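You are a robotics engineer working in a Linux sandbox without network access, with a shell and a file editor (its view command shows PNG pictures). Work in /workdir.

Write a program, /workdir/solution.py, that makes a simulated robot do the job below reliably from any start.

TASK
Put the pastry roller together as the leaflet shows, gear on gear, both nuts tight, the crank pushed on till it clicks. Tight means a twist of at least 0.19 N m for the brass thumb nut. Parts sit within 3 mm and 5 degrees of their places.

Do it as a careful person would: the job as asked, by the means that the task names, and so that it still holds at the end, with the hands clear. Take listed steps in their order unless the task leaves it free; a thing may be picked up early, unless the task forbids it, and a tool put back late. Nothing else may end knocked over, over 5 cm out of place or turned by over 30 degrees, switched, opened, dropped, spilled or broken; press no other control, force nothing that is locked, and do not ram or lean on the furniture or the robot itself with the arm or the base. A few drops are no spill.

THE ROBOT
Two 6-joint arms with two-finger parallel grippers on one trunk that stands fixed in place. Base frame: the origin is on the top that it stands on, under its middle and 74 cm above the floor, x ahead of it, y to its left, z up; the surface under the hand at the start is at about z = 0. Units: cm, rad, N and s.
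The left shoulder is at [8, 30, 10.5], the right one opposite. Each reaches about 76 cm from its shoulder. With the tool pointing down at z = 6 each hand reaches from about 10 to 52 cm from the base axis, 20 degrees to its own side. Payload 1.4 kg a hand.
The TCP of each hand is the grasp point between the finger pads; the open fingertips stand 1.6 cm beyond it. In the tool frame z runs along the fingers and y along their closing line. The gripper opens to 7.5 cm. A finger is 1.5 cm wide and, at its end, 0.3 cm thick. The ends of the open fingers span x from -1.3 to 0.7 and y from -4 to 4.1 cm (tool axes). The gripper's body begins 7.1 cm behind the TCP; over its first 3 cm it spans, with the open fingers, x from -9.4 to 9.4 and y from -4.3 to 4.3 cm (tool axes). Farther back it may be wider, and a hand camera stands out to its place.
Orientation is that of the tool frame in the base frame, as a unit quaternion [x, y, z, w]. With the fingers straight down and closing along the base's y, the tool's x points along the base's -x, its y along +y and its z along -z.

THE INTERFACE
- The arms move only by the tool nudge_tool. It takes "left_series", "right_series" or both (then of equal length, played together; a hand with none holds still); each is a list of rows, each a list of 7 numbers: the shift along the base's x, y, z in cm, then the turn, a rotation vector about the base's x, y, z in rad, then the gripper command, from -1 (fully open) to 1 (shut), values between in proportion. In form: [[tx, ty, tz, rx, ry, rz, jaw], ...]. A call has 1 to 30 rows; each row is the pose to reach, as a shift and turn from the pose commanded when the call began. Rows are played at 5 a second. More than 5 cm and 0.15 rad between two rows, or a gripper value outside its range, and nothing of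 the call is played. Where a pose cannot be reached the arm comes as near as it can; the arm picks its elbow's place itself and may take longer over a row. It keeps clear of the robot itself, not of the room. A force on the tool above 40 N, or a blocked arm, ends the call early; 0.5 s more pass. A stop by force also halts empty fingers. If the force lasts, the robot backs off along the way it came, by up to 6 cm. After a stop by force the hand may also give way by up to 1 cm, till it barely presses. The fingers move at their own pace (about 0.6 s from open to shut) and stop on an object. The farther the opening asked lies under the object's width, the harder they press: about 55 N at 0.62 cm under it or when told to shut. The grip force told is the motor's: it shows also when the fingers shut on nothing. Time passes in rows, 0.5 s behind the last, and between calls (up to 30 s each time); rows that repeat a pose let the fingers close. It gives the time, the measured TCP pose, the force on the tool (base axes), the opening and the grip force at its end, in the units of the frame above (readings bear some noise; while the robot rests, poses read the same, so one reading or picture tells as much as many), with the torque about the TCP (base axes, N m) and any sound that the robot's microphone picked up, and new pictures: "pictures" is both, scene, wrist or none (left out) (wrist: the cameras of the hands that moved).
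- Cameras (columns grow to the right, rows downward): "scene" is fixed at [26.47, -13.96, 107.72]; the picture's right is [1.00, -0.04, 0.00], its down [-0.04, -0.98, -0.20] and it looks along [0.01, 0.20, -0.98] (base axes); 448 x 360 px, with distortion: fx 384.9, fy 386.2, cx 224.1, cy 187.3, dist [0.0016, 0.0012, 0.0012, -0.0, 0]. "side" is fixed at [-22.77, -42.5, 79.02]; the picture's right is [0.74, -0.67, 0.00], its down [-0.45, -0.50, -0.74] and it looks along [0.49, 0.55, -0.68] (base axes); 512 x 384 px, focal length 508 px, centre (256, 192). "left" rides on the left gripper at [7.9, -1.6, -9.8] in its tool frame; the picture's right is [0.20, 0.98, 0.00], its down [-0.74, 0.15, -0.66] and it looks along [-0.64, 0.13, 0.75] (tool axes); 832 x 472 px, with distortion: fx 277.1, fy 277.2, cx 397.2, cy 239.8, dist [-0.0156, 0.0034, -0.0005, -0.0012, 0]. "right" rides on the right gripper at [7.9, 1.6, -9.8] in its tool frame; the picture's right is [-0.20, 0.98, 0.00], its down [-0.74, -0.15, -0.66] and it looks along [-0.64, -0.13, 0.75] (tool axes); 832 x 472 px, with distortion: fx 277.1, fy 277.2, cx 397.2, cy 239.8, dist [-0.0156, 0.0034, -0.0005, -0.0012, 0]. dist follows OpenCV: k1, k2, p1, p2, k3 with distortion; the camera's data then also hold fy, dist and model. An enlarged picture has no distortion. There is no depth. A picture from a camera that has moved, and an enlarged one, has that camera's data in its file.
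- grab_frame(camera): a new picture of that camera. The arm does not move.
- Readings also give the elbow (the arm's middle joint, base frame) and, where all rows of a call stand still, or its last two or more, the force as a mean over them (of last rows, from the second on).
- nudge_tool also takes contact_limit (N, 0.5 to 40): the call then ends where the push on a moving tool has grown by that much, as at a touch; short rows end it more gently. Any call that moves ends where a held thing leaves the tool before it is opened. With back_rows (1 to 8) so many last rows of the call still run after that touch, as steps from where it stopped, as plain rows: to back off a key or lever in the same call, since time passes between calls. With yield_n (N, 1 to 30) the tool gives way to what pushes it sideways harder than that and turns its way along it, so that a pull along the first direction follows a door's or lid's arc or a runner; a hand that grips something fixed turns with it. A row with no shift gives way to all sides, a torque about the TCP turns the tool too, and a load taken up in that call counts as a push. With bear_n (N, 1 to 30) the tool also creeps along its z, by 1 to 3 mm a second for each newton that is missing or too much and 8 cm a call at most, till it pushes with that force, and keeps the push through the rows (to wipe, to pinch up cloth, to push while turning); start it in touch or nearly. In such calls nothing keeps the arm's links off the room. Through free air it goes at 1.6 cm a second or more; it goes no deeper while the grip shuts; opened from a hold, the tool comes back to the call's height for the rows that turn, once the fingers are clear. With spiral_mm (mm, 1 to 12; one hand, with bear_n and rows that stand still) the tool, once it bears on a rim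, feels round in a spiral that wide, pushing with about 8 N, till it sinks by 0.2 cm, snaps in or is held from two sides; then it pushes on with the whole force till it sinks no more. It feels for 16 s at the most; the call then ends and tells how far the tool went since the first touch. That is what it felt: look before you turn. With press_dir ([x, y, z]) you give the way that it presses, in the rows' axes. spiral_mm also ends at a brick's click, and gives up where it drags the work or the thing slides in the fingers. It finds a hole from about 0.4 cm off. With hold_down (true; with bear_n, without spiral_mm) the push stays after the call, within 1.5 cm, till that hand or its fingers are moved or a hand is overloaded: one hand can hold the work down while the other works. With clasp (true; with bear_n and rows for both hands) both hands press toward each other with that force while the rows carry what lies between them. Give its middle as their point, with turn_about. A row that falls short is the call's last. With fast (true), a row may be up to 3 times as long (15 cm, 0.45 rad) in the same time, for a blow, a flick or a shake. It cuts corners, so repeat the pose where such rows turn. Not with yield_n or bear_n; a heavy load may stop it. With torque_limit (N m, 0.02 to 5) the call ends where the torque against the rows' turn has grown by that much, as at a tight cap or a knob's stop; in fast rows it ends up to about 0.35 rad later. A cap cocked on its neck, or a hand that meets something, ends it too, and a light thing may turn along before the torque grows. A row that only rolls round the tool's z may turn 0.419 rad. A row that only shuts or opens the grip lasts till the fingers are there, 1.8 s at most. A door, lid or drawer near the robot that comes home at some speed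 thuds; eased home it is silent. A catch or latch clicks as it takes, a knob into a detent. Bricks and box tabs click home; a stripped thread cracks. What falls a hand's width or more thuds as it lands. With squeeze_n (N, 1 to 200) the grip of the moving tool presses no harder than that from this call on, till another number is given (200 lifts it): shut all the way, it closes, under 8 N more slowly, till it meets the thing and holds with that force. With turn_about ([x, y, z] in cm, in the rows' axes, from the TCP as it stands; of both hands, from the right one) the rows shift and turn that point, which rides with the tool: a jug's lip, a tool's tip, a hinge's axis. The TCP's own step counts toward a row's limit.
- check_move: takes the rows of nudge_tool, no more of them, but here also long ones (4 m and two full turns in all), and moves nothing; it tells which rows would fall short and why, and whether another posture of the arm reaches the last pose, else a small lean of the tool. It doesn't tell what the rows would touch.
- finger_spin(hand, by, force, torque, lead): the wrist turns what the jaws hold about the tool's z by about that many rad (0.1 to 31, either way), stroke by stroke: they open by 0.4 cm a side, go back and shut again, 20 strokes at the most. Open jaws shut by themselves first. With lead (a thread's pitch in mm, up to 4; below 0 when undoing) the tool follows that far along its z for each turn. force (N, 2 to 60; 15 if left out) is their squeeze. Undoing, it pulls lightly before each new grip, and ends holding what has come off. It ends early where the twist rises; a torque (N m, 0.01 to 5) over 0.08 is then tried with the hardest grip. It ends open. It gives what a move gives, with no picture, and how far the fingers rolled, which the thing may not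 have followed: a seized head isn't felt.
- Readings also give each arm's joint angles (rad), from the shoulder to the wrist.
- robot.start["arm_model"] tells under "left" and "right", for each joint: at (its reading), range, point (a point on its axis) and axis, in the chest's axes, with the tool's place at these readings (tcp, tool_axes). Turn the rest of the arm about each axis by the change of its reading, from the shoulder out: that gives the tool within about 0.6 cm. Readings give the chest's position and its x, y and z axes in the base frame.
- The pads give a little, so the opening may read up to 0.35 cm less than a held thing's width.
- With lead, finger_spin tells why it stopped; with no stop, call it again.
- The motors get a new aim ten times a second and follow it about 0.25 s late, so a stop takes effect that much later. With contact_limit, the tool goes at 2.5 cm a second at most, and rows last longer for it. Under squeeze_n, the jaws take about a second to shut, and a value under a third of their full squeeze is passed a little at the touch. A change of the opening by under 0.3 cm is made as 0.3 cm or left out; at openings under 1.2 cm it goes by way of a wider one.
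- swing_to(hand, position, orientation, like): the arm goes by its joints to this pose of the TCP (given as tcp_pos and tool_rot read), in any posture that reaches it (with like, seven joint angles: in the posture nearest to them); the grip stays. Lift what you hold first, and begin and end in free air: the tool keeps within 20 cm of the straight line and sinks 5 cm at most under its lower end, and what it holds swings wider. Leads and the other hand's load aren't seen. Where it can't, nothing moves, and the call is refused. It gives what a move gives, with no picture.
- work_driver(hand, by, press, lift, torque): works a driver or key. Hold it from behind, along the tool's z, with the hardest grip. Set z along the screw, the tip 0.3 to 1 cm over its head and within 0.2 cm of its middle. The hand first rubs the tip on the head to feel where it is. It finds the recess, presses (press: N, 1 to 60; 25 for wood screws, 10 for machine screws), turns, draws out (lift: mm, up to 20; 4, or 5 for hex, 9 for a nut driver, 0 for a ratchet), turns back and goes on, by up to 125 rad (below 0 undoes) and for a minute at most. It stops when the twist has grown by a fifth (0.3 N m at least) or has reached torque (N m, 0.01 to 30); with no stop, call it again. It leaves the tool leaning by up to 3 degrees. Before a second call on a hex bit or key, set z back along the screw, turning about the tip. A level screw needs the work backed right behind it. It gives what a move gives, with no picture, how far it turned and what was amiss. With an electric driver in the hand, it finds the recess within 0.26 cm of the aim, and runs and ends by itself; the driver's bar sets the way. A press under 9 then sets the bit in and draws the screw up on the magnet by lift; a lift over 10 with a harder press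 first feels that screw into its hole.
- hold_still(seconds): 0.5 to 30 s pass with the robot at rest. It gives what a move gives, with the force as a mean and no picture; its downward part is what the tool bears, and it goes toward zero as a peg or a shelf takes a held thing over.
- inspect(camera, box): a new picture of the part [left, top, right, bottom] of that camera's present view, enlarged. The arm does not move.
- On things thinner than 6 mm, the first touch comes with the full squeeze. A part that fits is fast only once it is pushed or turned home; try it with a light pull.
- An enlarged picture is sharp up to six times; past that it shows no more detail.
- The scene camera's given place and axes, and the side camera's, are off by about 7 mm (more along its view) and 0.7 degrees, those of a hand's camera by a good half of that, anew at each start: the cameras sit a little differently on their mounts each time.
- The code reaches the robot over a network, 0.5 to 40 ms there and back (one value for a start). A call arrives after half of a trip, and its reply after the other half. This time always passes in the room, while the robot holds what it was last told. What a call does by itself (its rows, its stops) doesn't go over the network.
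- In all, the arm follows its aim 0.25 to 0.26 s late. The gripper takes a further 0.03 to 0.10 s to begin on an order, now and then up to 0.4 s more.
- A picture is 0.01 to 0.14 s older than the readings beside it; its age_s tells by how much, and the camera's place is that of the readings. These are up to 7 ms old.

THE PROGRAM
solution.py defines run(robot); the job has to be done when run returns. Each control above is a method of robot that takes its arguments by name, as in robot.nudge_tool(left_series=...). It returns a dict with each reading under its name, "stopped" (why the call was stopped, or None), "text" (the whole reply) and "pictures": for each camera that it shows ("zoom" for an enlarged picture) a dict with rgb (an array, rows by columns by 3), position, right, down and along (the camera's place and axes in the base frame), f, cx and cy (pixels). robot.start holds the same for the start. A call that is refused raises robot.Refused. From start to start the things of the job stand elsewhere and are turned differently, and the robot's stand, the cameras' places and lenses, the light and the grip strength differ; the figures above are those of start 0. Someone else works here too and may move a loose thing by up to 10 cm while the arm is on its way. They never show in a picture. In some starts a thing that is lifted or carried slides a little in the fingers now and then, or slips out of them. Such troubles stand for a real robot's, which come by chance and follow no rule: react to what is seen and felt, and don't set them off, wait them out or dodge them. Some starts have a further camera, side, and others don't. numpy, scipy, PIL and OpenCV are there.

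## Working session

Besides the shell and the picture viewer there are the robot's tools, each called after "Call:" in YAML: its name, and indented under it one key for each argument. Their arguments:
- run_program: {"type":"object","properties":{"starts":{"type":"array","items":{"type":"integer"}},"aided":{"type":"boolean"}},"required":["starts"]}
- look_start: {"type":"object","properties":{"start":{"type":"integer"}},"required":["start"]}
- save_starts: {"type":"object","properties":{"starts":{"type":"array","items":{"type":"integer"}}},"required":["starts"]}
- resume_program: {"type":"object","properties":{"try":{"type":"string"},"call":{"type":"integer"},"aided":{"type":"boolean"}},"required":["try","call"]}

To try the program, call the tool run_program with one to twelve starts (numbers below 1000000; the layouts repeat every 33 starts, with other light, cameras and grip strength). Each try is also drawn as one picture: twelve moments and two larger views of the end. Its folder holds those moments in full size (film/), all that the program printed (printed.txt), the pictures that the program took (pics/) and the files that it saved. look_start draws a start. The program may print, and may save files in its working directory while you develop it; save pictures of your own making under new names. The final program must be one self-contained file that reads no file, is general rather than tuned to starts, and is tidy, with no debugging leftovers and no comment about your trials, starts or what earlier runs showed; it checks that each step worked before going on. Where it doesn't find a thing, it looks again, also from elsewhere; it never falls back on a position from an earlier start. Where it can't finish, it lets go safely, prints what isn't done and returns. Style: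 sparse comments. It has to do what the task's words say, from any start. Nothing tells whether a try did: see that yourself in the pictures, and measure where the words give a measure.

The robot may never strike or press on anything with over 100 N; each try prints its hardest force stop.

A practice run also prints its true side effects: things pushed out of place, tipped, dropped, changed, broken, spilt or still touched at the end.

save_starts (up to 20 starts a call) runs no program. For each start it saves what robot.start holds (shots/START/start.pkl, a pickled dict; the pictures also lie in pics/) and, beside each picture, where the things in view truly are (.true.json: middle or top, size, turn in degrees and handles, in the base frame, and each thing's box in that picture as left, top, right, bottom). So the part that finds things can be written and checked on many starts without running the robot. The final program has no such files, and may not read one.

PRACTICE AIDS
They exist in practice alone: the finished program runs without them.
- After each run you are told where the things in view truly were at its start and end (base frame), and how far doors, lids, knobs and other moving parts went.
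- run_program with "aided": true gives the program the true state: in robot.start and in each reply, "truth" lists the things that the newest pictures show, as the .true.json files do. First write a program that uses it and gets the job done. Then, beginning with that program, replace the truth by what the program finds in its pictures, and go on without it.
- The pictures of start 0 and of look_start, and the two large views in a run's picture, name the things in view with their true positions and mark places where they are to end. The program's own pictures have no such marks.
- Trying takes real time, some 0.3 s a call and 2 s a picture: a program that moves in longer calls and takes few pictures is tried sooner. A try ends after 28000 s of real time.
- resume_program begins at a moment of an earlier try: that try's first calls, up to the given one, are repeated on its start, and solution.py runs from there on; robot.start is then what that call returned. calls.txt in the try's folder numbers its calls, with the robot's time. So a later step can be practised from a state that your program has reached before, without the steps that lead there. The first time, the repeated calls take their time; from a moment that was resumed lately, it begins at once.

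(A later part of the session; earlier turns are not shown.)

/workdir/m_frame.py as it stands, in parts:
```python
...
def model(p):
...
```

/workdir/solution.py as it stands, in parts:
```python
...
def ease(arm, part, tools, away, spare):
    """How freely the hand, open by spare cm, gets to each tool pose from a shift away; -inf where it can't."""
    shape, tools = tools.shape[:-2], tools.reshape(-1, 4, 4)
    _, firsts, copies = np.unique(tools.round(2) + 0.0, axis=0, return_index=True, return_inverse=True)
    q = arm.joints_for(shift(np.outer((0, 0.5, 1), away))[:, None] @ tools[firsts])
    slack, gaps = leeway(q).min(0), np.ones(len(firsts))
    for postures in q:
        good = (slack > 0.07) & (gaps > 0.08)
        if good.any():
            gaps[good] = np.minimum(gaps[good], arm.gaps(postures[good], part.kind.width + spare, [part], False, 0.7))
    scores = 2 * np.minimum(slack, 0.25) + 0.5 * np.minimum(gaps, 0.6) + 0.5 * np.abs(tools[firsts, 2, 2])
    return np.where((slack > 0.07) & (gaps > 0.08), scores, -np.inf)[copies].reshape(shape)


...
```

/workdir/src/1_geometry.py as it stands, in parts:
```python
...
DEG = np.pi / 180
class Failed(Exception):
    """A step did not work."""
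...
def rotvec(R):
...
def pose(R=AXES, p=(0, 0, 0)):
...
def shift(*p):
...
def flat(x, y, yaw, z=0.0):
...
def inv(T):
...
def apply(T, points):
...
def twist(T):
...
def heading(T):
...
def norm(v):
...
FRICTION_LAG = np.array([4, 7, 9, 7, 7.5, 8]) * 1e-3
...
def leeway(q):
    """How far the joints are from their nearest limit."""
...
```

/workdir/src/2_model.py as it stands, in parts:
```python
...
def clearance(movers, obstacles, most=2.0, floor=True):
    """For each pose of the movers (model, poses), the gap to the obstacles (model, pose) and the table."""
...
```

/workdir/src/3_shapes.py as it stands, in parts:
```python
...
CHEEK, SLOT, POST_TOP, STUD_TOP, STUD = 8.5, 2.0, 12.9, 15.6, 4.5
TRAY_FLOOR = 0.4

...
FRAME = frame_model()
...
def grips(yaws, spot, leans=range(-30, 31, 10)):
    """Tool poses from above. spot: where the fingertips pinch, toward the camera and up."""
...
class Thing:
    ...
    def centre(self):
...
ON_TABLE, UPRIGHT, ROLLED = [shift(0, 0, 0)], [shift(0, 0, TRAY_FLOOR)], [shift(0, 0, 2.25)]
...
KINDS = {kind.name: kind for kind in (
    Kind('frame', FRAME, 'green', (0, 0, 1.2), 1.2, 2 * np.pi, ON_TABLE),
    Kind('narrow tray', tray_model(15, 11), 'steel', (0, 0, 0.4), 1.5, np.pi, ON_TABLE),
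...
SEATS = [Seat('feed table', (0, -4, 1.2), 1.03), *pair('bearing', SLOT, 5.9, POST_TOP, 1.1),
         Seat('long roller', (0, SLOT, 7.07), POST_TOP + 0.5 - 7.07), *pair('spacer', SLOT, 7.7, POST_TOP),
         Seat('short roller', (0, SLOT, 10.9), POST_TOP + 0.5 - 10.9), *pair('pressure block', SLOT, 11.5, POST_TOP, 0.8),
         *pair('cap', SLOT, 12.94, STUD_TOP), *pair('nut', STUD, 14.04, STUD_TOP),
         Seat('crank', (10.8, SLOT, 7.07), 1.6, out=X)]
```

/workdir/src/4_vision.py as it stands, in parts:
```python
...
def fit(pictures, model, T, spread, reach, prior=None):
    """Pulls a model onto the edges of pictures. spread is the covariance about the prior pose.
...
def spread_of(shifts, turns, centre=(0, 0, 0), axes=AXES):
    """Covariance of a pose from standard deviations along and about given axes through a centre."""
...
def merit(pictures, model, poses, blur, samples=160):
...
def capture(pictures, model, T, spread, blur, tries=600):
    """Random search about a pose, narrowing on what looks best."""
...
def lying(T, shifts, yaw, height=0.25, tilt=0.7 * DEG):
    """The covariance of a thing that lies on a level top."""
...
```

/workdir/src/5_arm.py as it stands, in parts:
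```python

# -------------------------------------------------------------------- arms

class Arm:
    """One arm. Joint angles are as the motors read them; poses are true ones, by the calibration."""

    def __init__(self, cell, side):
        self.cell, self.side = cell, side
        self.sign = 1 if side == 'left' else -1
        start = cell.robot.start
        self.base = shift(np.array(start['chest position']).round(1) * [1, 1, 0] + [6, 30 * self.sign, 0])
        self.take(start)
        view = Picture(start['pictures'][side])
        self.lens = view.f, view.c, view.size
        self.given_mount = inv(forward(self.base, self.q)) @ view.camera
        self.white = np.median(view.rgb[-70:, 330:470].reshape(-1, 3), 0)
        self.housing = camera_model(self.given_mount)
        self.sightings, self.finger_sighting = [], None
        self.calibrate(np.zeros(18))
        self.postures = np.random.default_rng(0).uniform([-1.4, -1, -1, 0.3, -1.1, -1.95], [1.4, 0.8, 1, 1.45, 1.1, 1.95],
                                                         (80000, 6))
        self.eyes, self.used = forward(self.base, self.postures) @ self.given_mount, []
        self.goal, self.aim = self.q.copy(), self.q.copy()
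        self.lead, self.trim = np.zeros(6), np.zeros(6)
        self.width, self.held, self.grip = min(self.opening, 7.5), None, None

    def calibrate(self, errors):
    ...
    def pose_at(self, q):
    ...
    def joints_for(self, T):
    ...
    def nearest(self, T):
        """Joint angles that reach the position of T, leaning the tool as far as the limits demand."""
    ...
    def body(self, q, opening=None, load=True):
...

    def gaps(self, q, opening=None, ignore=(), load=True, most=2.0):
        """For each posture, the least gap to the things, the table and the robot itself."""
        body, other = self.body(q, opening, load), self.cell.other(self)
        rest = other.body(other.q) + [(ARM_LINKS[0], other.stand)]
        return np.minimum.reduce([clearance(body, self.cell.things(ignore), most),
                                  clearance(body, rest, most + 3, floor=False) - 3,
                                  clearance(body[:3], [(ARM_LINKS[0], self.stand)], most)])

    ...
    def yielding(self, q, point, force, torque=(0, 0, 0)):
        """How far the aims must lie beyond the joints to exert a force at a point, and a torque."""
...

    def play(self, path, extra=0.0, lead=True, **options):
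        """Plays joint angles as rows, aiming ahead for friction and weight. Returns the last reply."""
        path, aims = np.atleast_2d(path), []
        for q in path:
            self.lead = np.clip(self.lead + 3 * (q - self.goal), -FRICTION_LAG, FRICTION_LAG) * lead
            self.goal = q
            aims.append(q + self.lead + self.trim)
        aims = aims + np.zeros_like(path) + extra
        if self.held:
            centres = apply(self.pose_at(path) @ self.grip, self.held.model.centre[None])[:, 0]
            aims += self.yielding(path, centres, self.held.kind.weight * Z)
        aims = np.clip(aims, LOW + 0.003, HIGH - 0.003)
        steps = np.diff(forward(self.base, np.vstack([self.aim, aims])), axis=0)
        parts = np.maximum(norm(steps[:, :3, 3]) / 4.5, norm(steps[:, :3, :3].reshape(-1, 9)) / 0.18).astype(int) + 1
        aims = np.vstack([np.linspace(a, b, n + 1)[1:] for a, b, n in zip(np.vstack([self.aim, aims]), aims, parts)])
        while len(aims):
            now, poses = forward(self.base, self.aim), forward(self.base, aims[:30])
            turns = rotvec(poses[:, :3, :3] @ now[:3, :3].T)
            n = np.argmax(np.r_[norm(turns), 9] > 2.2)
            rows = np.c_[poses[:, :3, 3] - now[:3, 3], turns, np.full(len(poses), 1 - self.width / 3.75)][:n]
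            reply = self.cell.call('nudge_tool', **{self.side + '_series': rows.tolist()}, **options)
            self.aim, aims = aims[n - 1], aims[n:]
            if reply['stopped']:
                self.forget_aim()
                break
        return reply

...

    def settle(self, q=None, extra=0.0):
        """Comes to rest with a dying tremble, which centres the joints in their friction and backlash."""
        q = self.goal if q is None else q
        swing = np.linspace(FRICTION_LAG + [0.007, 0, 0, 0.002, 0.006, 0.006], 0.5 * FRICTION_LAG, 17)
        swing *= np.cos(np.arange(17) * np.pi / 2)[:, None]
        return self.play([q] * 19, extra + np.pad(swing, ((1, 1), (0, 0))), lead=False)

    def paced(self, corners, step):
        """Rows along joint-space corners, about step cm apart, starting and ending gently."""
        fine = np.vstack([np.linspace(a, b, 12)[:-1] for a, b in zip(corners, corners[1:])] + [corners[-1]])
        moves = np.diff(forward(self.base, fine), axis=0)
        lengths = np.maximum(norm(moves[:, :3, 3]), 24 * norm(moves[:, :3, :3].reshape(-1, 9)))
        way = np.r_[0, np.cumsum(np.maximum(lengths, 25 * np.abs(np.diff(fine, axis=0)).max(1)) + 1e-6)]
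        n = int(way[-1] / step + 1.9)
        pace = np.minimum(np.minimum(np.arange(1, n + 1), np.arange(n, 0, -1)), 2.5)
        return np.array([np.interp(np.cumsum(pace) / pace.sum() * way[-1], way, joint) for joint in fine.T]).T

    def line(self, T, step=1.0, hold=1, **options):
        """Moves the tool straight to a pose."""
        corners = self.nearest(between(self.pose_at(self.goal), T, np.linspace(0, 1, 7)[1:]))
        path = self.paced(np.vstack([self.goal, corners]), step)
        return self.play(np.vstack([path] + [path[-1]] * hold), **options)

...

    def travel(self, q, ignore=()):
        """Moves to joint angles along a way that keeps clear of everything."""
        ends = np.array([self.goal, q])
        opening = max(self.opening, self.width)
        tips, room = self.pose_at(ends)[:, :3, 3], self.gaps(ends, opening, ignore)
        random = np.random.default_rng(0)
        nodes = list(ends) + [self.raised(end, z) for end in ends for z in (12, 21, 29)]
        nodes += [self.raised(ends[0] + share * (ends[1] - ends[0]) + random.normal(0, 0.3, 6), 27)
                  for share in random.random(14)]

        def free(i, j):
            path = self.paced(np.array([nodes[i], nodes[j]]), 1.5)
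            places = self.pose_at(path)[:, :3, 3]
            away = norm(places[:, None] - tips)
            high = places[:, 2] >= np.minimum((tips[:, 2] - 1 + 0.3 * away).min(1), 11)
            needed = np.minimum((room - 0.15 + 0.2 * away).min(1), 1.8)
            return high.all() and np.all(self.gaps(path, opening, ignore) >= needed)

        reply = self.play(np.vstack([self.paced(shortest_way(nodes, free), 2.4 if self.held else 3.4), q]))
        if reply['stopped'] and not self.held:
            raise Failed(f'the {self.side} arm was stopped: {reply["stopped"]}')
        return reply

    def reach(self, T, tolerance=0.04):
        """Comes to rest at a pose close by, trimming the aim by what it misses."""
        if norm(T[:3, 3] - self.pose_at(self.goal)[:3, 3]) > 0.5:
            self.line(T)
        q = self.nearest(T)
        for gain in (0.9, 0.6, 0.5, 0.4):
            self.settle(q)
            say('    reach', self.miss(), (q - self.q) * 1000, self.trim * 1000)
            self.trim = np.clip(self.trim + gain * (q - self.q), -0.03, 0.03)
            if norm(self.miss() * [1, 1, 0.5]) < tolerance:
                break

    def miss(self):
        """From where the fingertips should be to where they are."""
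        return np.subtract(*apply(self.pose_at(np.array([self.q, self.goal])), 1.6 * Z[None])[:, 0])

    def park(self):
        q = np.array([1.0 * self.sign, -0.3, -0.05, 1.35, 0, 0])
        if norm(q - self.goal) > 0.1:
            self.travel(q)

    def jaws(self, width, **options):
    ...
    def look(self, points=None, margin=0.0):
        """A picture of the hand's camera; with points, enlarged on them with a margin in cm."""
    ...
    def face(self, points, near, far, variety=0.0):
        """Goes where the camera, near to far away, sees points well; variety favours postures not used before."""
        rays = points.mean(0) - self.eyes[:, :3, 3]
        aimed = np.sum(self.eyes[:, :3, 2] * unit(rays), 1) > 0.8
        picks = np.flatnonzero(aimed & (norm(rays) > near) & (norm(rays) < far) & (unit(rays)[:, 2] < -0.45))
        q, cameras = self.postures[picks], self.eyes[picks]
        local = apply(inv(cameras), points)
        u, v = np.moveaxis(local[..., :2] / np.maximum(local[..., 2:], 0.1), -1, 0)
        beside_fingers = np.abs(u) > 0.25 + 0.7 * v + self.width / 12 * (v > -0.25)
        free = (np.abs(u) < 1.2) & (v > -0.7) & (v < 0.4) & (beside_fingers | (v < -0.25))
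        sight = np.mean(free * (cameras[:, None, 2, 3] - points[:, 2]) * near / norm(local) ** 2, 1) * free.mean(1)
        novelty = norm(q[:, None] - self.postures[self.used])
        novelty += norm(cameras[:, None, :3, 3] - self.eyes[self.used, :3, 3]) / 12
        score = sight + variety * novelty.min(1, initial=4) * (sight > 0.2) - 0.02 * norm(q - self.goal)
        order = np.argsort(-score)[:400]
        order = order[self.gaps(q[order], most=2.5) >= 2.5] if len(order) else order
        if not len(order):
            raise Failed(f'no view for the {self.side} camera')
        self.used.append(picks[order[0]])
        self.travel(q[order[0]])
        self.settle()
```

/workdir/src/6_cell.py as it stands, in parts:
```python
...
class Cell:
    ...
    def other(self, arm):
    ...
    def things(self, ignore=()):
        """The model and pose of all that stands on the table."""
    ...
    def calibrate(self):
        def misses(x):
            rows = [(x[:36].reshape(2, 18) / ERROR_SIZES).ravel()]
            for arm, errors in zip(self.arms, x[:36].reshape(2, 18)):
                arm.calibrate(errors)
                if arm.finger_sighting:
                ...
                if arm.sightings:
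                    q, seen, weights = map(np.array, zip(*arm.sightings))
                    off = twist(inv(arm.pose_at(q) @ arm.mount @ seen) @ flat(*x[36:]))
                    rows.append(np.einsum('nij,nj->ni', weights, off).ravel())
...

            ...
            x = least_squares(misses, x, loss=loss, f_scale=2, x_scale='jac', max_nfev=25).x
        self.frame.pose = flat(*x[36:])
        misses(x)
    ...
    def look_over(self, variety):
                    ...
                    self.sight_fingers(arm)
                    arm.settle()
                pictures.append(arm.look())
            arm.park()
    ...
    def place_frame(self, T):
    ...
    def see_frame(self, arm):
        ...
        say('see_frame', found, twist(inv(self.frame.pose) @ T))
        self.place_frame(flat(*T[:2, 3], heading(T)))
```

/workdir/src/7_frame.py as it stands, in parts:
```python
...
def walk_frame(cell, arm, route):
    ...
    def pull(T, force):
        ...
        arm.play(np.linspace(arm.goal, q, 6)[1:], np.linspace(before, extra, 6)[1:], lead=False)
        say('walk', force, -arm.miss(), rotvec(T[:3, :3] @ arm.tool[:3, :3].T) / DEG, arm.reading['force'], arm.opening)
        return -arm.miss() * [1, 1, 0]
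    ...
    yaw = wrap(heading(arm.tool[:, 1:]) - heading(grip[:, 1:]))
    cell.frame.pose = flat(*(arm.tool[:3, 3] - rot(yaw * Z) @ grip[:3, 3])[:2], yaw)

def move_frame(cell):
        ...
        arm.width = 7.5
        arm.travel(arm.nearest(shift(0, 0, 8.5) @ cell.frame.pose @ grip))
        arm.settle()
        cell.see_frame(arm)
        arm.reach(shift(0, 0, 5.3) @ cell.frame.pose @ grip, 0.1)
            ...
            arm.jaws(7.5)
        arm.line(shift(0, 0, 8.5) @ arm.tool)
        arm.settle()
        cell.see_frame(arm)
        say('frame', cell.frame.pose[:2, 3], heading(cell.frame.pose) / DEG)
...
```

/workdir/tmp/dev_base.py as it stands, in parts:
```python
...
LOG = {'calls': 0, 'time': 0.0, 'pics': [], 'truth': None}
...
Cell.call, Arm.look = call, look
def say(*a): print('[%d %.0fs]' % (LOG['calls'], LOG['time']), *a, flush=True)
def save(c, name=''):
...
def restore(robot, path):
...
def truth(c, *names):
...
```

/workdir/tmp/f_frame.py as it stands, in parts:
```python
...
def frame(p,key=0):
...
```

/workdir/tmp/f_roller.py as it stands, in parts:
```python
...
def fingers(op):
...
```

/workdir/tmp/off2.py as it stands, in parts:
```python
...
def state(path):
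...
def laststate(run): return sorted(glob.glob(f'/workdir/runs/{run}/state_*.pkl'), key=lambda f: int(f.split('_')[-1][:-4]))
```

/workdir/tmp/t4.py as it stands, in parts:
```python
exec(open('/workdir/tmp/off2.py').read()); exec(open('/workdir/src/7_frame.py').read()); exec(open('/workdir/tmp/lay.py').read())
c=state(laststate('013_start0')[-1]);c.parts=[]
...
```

```bash
cd /workdir && python - <<'EOF'
def sub(f,*pairs):
    s=open(f).read()
    for a,b in zip(pairs[::2],pairs[1::2]):
        assert a in s,(f,a); s=s.replace(a,b)
    open(f,'w').write(s)
open('tmp/sub.py','w').write('''def sub(f,*pairs):
    s=open(f).read()
    for a,b in zip(pairs[::2],pairs[1::2]):
        assert a in s,(f,a); s=s.replace(a,b)
    open(f,'w').write(s)
def cut(f,a,b,new):
    s=open(f).read();i=s.index(a);j=s.index(b,i) if b else len(s);open(f,'w').write(s[:i]+new+s[j:])
''')
exec(open('tmp/sub.py').read())
sub('src/3_shapes.py',"TRAY_FLOOR = 0.4","FEET, TRAY_FLOOR = 0.3, 0.4","2 * np.pi, ON_TABLE),","2 * np.pi, [shift(0, 0, FEET)]),")
sub('src/6_cell.py',"@ flat(*x[36:]))","@ flat(*x[36:], FEET))","self.frame.pose = flat(*x[36:])","self.frame.pose = flat(*x[36:], FEET)","flat(*T[:2, 3], heading(T)))","flat(*T[:2, 3], heading(T), FEET))",
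 "                    arm.settle()\n","                    arm.settle()\n")
sub('src/7_frame.py',"grip[:3, 3])[:2], yaw)","grip[:3, 3])[:2], yaw, FEET)","cell.frame.pose = flat(*(arm","cell.place_frame(flat(*(arm","yaw, FEET)","yaw, FEET))",
 "        arm.travel(arm.nearest(shift(0, 0, 8.5) @ cell.frame.pose @ grip))\n        arm.settle()\n","        arm.travel(arm.nearest(shift(0, 0, 8.5) @ cell.frame.pose @ grip), settle=True)\n",
 "        arm.line(shift(0, 0, 8.5) @ arm.tool)\n        arm.settle()\n","        arm.line(shift(0, 0, 8.5) @ arm.tool, 1.5)\n",
 "        say('walk'","        0 and say('walk'")
cut('src/5_arm.py',"    def play(self","        if self.held:\n            centres",'''    def play(self, path, extra=0.0, lead=True, settle=False, **options):
        """Plays joint angles as rows, aiming ahead for friction and weight. Returns the last reply.

        With settle it ends in a dying tremble, which centres the joints in their friction and backlash."""
        path, aims = np.atleast_2d(path), []
        for q in path:
            self.lead = np.clip(self.lead + 3 * (q - self.goal), -FRICTION_LAG, FRICTION_LAG) * lead
            self.goal = q
            aims.append(q + self.lead + self.trim)
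        if settle:
            path, aims = np.vstack([path, self.goal + 0 * TREMBLE]), np.vstack([aims, self.goal + self.trim + TREMBLE])
            self.lead = np.zeros(6)
        aims = aims + np.zeros_like(path) + extra
''')
cut('src/5_arm.py',"    def settle(self","    def paced",'')
sub('src/5_arm.py',"# -------------------------------------------------------------------- arms\n",'''# -------------------------------------------------------------------- arms

TREMBLE = np.linspace(FRICTION_LAG + [0.007, 0, 0, 0.002, 0.006, 0.006], 0.5 * FRICTION_LAG, 12)
TREMBLE *= np.cos(np.arange(12) * np.pi / 2)[:, None]

''',"    def line(self, T, step=1.0, hold=1, **options):","    def line(self, T, step=1.0, **options):",
"        path = self.paced(np.vstack([self.goal, corners]), step)\n        return self.play(np.vstack([path] + [path[-1]] * hold), **options)",
"        return self.play(np.vstack([self.paced(np.vstack([self.goal, corners]), step), corners[-1]]), **options)",
"    def travel(self, q, ignore=()):","    def travel(self, q, ignore=(), settle=False):",
"2.4 if self.held else 3.4), q]))","2.6 if self.held else 3.6), q]), settle=settle)",
"        self.travel(q[order[0]])\n        self.settle()","        self.travel(q[order[0]], settle=True)")
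cut('src/5_arm.py',"    def reach(self","    def miss(self",'''    def reach(self, T, tolerance=0.05):
        """Comes to rest at a pose close by, trimming the aim by what it misses."""
        for gain in (0.8, 0.5, 0.4):
            self.line(T, settle=True)
            self.learn(gain)
            if norm(self.miss() * [1, 1, 0.5]) < tolerance:
                break

    def learn(self, gain):
        say('    learn', self.miss(), (self.goal - self.q) * 1000, self.trim * 1000)
        self.trim = np.clip(self.trim + gain * (self.goal - self.q), -0.04, 0.04)

''')
sub('src/6_cell.py',"                    arm.settle()\n","                    arm.play(arm.goal, settle=True)\n")
EOF
cat > src/8_parts.py <<'EOF'


# ---------------------------------------------------------- handling parts

def ease(arm, part, tools, away, spare):
    """How freely the hand, open by spare cm, gets to each tool pose from a shift away; -inf where it can't."""
    shape, tools = tools.shape[:-2], tools.reshape(-1, 4, 4)
    _, firsts, copies = np.unique(tools.round(2) + 0.0, axis=0, return_index=True, return_inverse=True)
    q = arm.joints_for(np.array([np.eye(4), shift(away)])[:, None] @ tools[firsts])
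    slack, gaps = leeway(q).min(0), np.ones(len(firsts))
    for postures in q:
        good = (slack > 0.07) & (gaps > 0.08)
        if good.any():
            gaps[good] = np.minimum(gaps[good], arm.gaps(postures[good], part.kind.width + spare, [part], False, 0.7))
    scores = 2 * np.minimum(slack, 0.25) + 0.5 * np.minimum(gaps, 0.6) + np.abs(tools[firsts, 2, 2])
    return np.where((slack > 0.07) & (gaps > 0.08), scores, -np.inf)[copies].reshape(shape)


def lying_ease(cell, part, poses):
    """By pose, then arm and grip."""
    return np.hstack([ease(arm, part, poses[:, None] @ part.kind.grips, 4 * Z, 1.5) for arm in cell.arms])


def seat_ease(cell, part, seat):
    """By twin, then arm and grip."""
    tools = cell.frame.pose @ seat.pose @ shift(seat.release * seat.out) @ part.kind.twins[:, None] @ part.kind.grips
    away = cell.frame.pose[:3, :3] @ seat.out * (seat.depth - seat.release + 0.5)
    return np.hstack([ease(arm, part, tools, away, 0.7) for arm in cell.arms])


def free_spots(cell, part, count):
    """Poses in which a part can be laid on the bare table between the trays."""
    random, ys = np.random.default_rng(0), sorted(tray.centre[1] for tray in cell.trays)
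    poses = flat(random.uniform(10, 45, 1500), random.uniform(*ys, 1500), random.uniform(0, 7, 1500), -TRAY_FLOOR)
    poses = poses @ np.array(part.kind.rests)[random.integers(len(part.kind.rests), size=1500)]
    return poses[clearance([(part.model, poses)], cell.things([part]), 2.6, floor=False) > 2.5][:count]


def plan(cell, part, seat):
    """The arm and grip for a part, and either its twin in the seat or a spot from which it can get there."""
    taking, seating = lying_ease(cell, part, part.pose[None])[0], seat_ease(cell, part, seat)
    worth, spot = seating.max(0), None
    if not np.isfinite(taking + worth).any():
        spots = free_spots(cell, part, 120)
        laying = lying_ease(cell, part, spots)
        for _ in range(3):
            onward = (laying + (laying + worth).max(1, keepdims=True)) / 3
            worth = onward.max(0)
            if np.isfinite(taking + worth).any():
                spot = spots[onward[:, np.argmax(taking + worth)].argmax()]
                break
        else:
            raise Failed(f'no hand can bring the {part.kind.name} to its place')
    best = np.argmax(taking + worth)
    arm, grip = divmod(best, len(part.kind.grips))
    return cell.arms[arm], part.kind.grips[grip], part.kind.twins[seating[:, best].argmax()], spot


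def see_lying(cell, arm, part):
    picture = arm.look(part.points, 1.5)
    picture.blockers = cell.things([part])
    spread = lying(part.pose, 0.4, 0.5 / part.model.radius, 0.12, 0.4 * DEG)
    T, _, found = fit([picture], part.model, capture([picture], part.model, part.pose, spread, 0.3, 200), spread, 0.2, part.pose)
    say('see_lying', part.kind.name, round(found, 2), merit([picture], part.model, T[None], 0.2), twist(inv(part.pose) @ T))
    part.pose = T


def see_held(cell, arm, picture, slide, swing):
    """Finds how the part sits in the fingers."""
    part, T = arm.held, arm.tool @ arm.grip
    picture.blockers = cell.things()
    M = inv(arm.grip)
    spread = spread_of((slide, 0.05, slide), (0.8 * DEG, swing, 0.8 * DEG), M[:3, 3] + M[:3, 2], M[:3, :3])
    T, _, found = fit([picture], part.model, T, spread, 1.5 * slide)
    say('see_held', round(found, 2), twist(inv(arm.tool @ arm.grip) @ T) * [1, 1, 1, 57, 57, 57])
    arm.grip, part.pose = inv(arm.tool) @ T, T


def pick(cell, arm, part, grip):
    cell.other(arm).park()
    arm.width, arm.trim = min(7.5, part.kind.width + 1.5), np.zeros(6)
    arm.travel(arm.nearest(shift(0, 0, 4) @ part.pose @ grip))
    see_lying(cell, arm, part)
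    arm.reach(part.pose @ grip, 0.15)
    arm.jaws(0)
    say('gripped', arm.opening, arm.miss())
    arm.held, arm.grip, arm.trim = part, inv(arm.tool) @ part.pose, np.zeros(6)
    arm.grip[1, 3] -= (arm.grip @ grip)[1, 3]
    see_held(cell, arm, arm.look(part.points, 0.8), 0.15, 2 * DEG)
    arm.line(shift(0, 0, 4) @ arm.tool)
    J = arm.yielding(arm.q, apply(arm.tool @ arm.grip, part.model.centre[None])[0], Z); say('weight', part.kind.weight + J @ (arm.goal - arm.q) / (J @ J))


def let_go(arm, spare, away):
    arm.held.pose, width, arm.held = arm.tool @ arm.grip, arm.held.kind.width, None
    arm.jaws(width + spare)
    arm.trim = np.zeros(6)
    arm.line(shift(away) @ arm.pose_at(arm.goal), 1.2)


def lay_down(cell, arm, spot):
    arm.travel(arm.nearest(shift(0, 0, 4) @ spot @ inv(arm.grip)), settle=True)
    arm.learn(0.8)
    arm.line(shift(0, 0, -0.2) @ spot @ inv(arm.grip), 0.6, settle=True)
    say('laid', arm.miss())
    part = arm.held
    let_go(arm, 1.5, 5 * Z)
    part.pose = spot


def see_seat(cell, arm, seat, rough):
    """Measures the held part and the frame about its seat in one picture."""
    part, F = arm.held, cell.frame.pose
    part.pose = arm.tool @ arm.grip
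    entry = F @ seat.pose @ shift(seat.out * (seat.depth - 1))
    picture = arm.look(np.vstack([part.points, apply(entry, part.model.points)]), 6 if rough else 1.5)
    see_held(cell, arm, picture, 0.1 if rough else 0.04, DEG)
    picture.blockers = cell.things([cell.frame]) + [(part.model, part.pose)]
    size = 0.4 if rough else 0.08
    spread = spread_of((size, size, 0.1), (0.25 * DEG, 0.25 * DEG, 4 * size * DEG), seat.pose[:3, 3] + seat.out * seat.depth)
    T, _, found = fit([picture], FRAME, F, spread, 1.5 * size)
    say('see_frame', round(found, 2), twist(inv(F @ seat.pose) @ T @ seat.pose) * [1, 1, 1, 57, 57, 57])
    cell.place_frame(T)


def seated(cell, arm, seat, twin, out):
    """The tool pose that holds the part so many cm out of its seat."""
    return cell.frame.pose @ seat.pose @ shift(out * seat.out) @ twin @ inv(arm.grip)


def offset(cell, arm, seat, twin):
    return twist(inv(cell.frame.pose @ seat.pose) @ arm.tool @ arm.grip @ inv(twin)) * [1, 1, 1, 57, 57, 57]


def line_up(cell, arm, seat, twin):
    tool = functools.partial(seated, cell, arm, seat, twin)
    arm.reach(tool(seat.depth + 0.35), 0.3)
    see_seat(cell, arm, seat, False)
    if norm(np.cross(offset(cell, arm, seat, twin)[:3], seat.out)) > 0.04:
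        arm.reach(tool(seat.depth + 0.3))
    say('before', offset(cell, arm, seat, twin))


def approach(cell, arm, seat, twin):
    arm.travel(arm.nearest(seated(cell, arm, seat, twin, seat.depth + (3.4 if seat.kind.width == 2.7 else 1.5))), settle=True)
    arm.learn(0.8)
    see_seat(cell, arm, seat, True)


def insert(cell, arm, seat, twin):
    tool, off, part = functools.partial(seated, cell, arm, seat, twin), functools.partial(offset, cell, arm, seat, twin), arm.held
    approach(cell, arm, seat, twin)
    for attempt in range(6):
        line_up(cell, arm, seat, twin)
        arm.line(tool(seat.depth - 0.7), 0.3)
        say('after', off())
        if off()[:3] @ seat.out > seat.depth - 0.25:
            arm.play(arm.goal, settle=True)
            say('trembled', off())
        if off()[:3] @ seat.out < seat.depth - 0.25:
            break
        see_seat(cell, arm, seat, False)
        say('stuck', off())
    else:
        raise Failed(f'the {part.kind.name} did not go in')
    heights = np.linspace(0, seat.release, 8)
    gaps = arm.gaps(arm.nearest(np.array([tool(h) for h in heights])), part.kind.width + 0.7, load=False)
    release = heights[np.argmax(np.r_[gaps[:-1], 1] > 0.15)]
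    arm.line(tool(release - 0.2), 0.7)
    say('seated', release, off(), arm.reading['force'])
    if off()[:3] @ seat.out > release + 0.2:
        arm.play(arm.goal, settle=True)
        say('seated', release, off(), arm.reading['force'])
    let_go(arm, 0.7, Z * max(2.5, seat.depth - release + 2))
    part.seat = seat.pose @ twin
    cell.place_frame(cell.frame.pose)
    picture = arm.look(part.points, 2)


def fetch(cell, seat):
    """Takes a part for a seat in a grip that fits there."""
    part = next(part for part in cell.parts if part.kind is seat.kind and part.seat is None)
    for _ in range(5):
        t0 = time.process_time()
        arm, grip, twin, spot = plan(cell, part, seat)
        say('FETCH', part.kind.name, arm.side, grip[:3, 3], grip[:3, 2], rotvec(twin[:3, :3]) / DEG, spot is not None and (spot[:2, 3], heading(spot) / DEG), 'cpu %.1f' % (time.process_time() - t0))
        pick(cell, arm, part, grip)
        if spot is None:
            return arm, twin
        lay_down(cell, arm, spot)
    raise Failed(f'the {part.kind.name} could not be taken')


def mount(cell, seat):
    arm, twin = fetch(cell, seat)
    insert(cell, arm, seat, twin)
EOF
python - <<'EOF'
exec(open('/workdir/tmp/sub.py').read())
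sub('/workdir/src/5_arm.py',"        rest = other.body(other.q) +","        rest = other.body(other.q if other.busy else other.parked) +",
"""        q = np.array([1.0 * self.sign, -0.3, -0.05, 1.35, 0, 0])
        if norm(q - self.goal) > 0.1:
            self.travel(q)
""","""        if norm(self.parked - self.goal) > 0.1:
            self.travel(self.parked)
""")
sub('/workdir/src/5_arm.py',"    def gaps(self, q, opening=None, ignore=(), load=True, most=2.0):","    def gaps(self, q, opening=None, ignore=(), load=True, most=2.0, planning=False):","other.q if other.busy else other.parked","other.parked if planning else other.q",
"        self.goal, self.aim = self.q.copy(), self.q.copy()\n","        self.goal, self.aim = self.q.copy(), self.q.copy()\n        self.parked = np.array([self.sign, -0.3, -0.05, 1.35, 0, 0])\n")
sub('/workdir/src/8_parts.py',"[part], False, 0.7))","[part], False, 0.7, True))")
sub('/workdir/tmp/dev_base.py',"def say(*a): print('[%d %.0fs]' % (LOG['calls'], LOG['time']), *a, flush=True)","T0 = time.time()\ndef say(*a): print('[%d %.0fs %.0f]' % (LOG['calls'], LOG['time'], time.time() - T0), *a, flush=True)")
EOF
cat > tmp/x1.py <<'EOF'

def run(robot):
    c = restore(robot, '/workdir/runs/018_start0/state_340.pkl')
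    for a in c.arms: a.errors[8] += .3; a.calibrate(a.errors)
    for t in [c.frame] + c.trays + c.parts: t.pose = shift(0, 0, .3) @ t.pose
    try:
        for seat in SEATS[3:11]:
            mount(c, seat); save(c)
    finally:
        for a in c.arms: a.held or a.park()
        truth(c); save(c)
EOF
./build.sh tmp/x1.py; cat > tmp/t6.py <<'EOF'
exec(open('/workdir/tmp/off2.py').read()); exec(open('/workdir/src/8_parts.py').read())
c=state(laststate('018_start0')[-1]);L,R=c.arms
for a in c.arms: a.errors[8] += .3; a.calibrate(a.errors)
for t in [c.frame] + c.trays + c.parts: t.pose = shift(0, 0, .3) @ t.pose
for seat in SEATS[3:]:
    part=[p for p in c.parts if p.kind is seat.kind and p.seat is None][0]
    for i in range(4):
        t0=time.time()
        try: arm,grip,twin,spot=plan(c,part,seat)
        except Failed as e: print(e);break
        print(part.kind.name, arm.side, grip[:3, 3], grip[:3, 2], rotvec(twin[:3, :3]) / DEG, spot is not None and (spot[:2, 3], round(heading(spot) / DEG)),round(time.time()-t0,1))
        if spot is None: break
        part.pose=spot
    part.seat=seat.pose;c.place_frame(c.frame.pose)
EOF
OMP_NUM_THREADS=1 python tmp/t6.py
```

```text
long roller right [ 0.  -0.   0.6] [-0.  0. -1.] [-30.   0.   0.] (array([14.35 ,  4.674]), -97) 1.2
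long roller left [-2.8  0.   0.6] [ 0.  0. -1.] [-10.   0.   0.] False 0.1
spacer left [0.    0.642 3.24 ] [-0.    -0.342 -0.94 ] [0. 0. 0.] False 0.0
spacer left [0.    0.474 3.285] [-0.    -0.174 -0.985] [0. 0. 0.] False 0.0
short roller left [-2.974  0.     0.585] [ 0.174  0.    -0.985] [-10.   0.   0.] False 0.1
pressure block left [0.    0.374 2.235] [-0.    -0.174 -0.985] [0. 0. 0.] False 0.0
pressure block left [0.    0.374 2.235] [-0.    -0.174 -0.985] [0. 0. 0.] False 0.0
cap left [0.    0.542 1.89 ] [-0.    -0.342 -0.94 ] [0. 0. 0.] False 0.0
cap left [0.    0.542 1.89 ] [-0.    -0.342 -0.94 ] [0. 0. 0.] False 0.0
nut left [0.    0.359 1.966] [-0.    -0.259 -0.966] [  0.   0. -15.] False 0.1
nut left [-0.    -0.359  1.966] [ 0.     0.259 -0.966] [  0.   0. 180.] False 0.0
crank right [4.7 4.4 1. ] [-0.  0. -1.] [0. 0. 0.] (array([12.284, -3.494]), -139) 1.5
crank left [4.7 4.4 1. ] [ 0.  0. -1.] [0. 0. 0.] False 0.1
```

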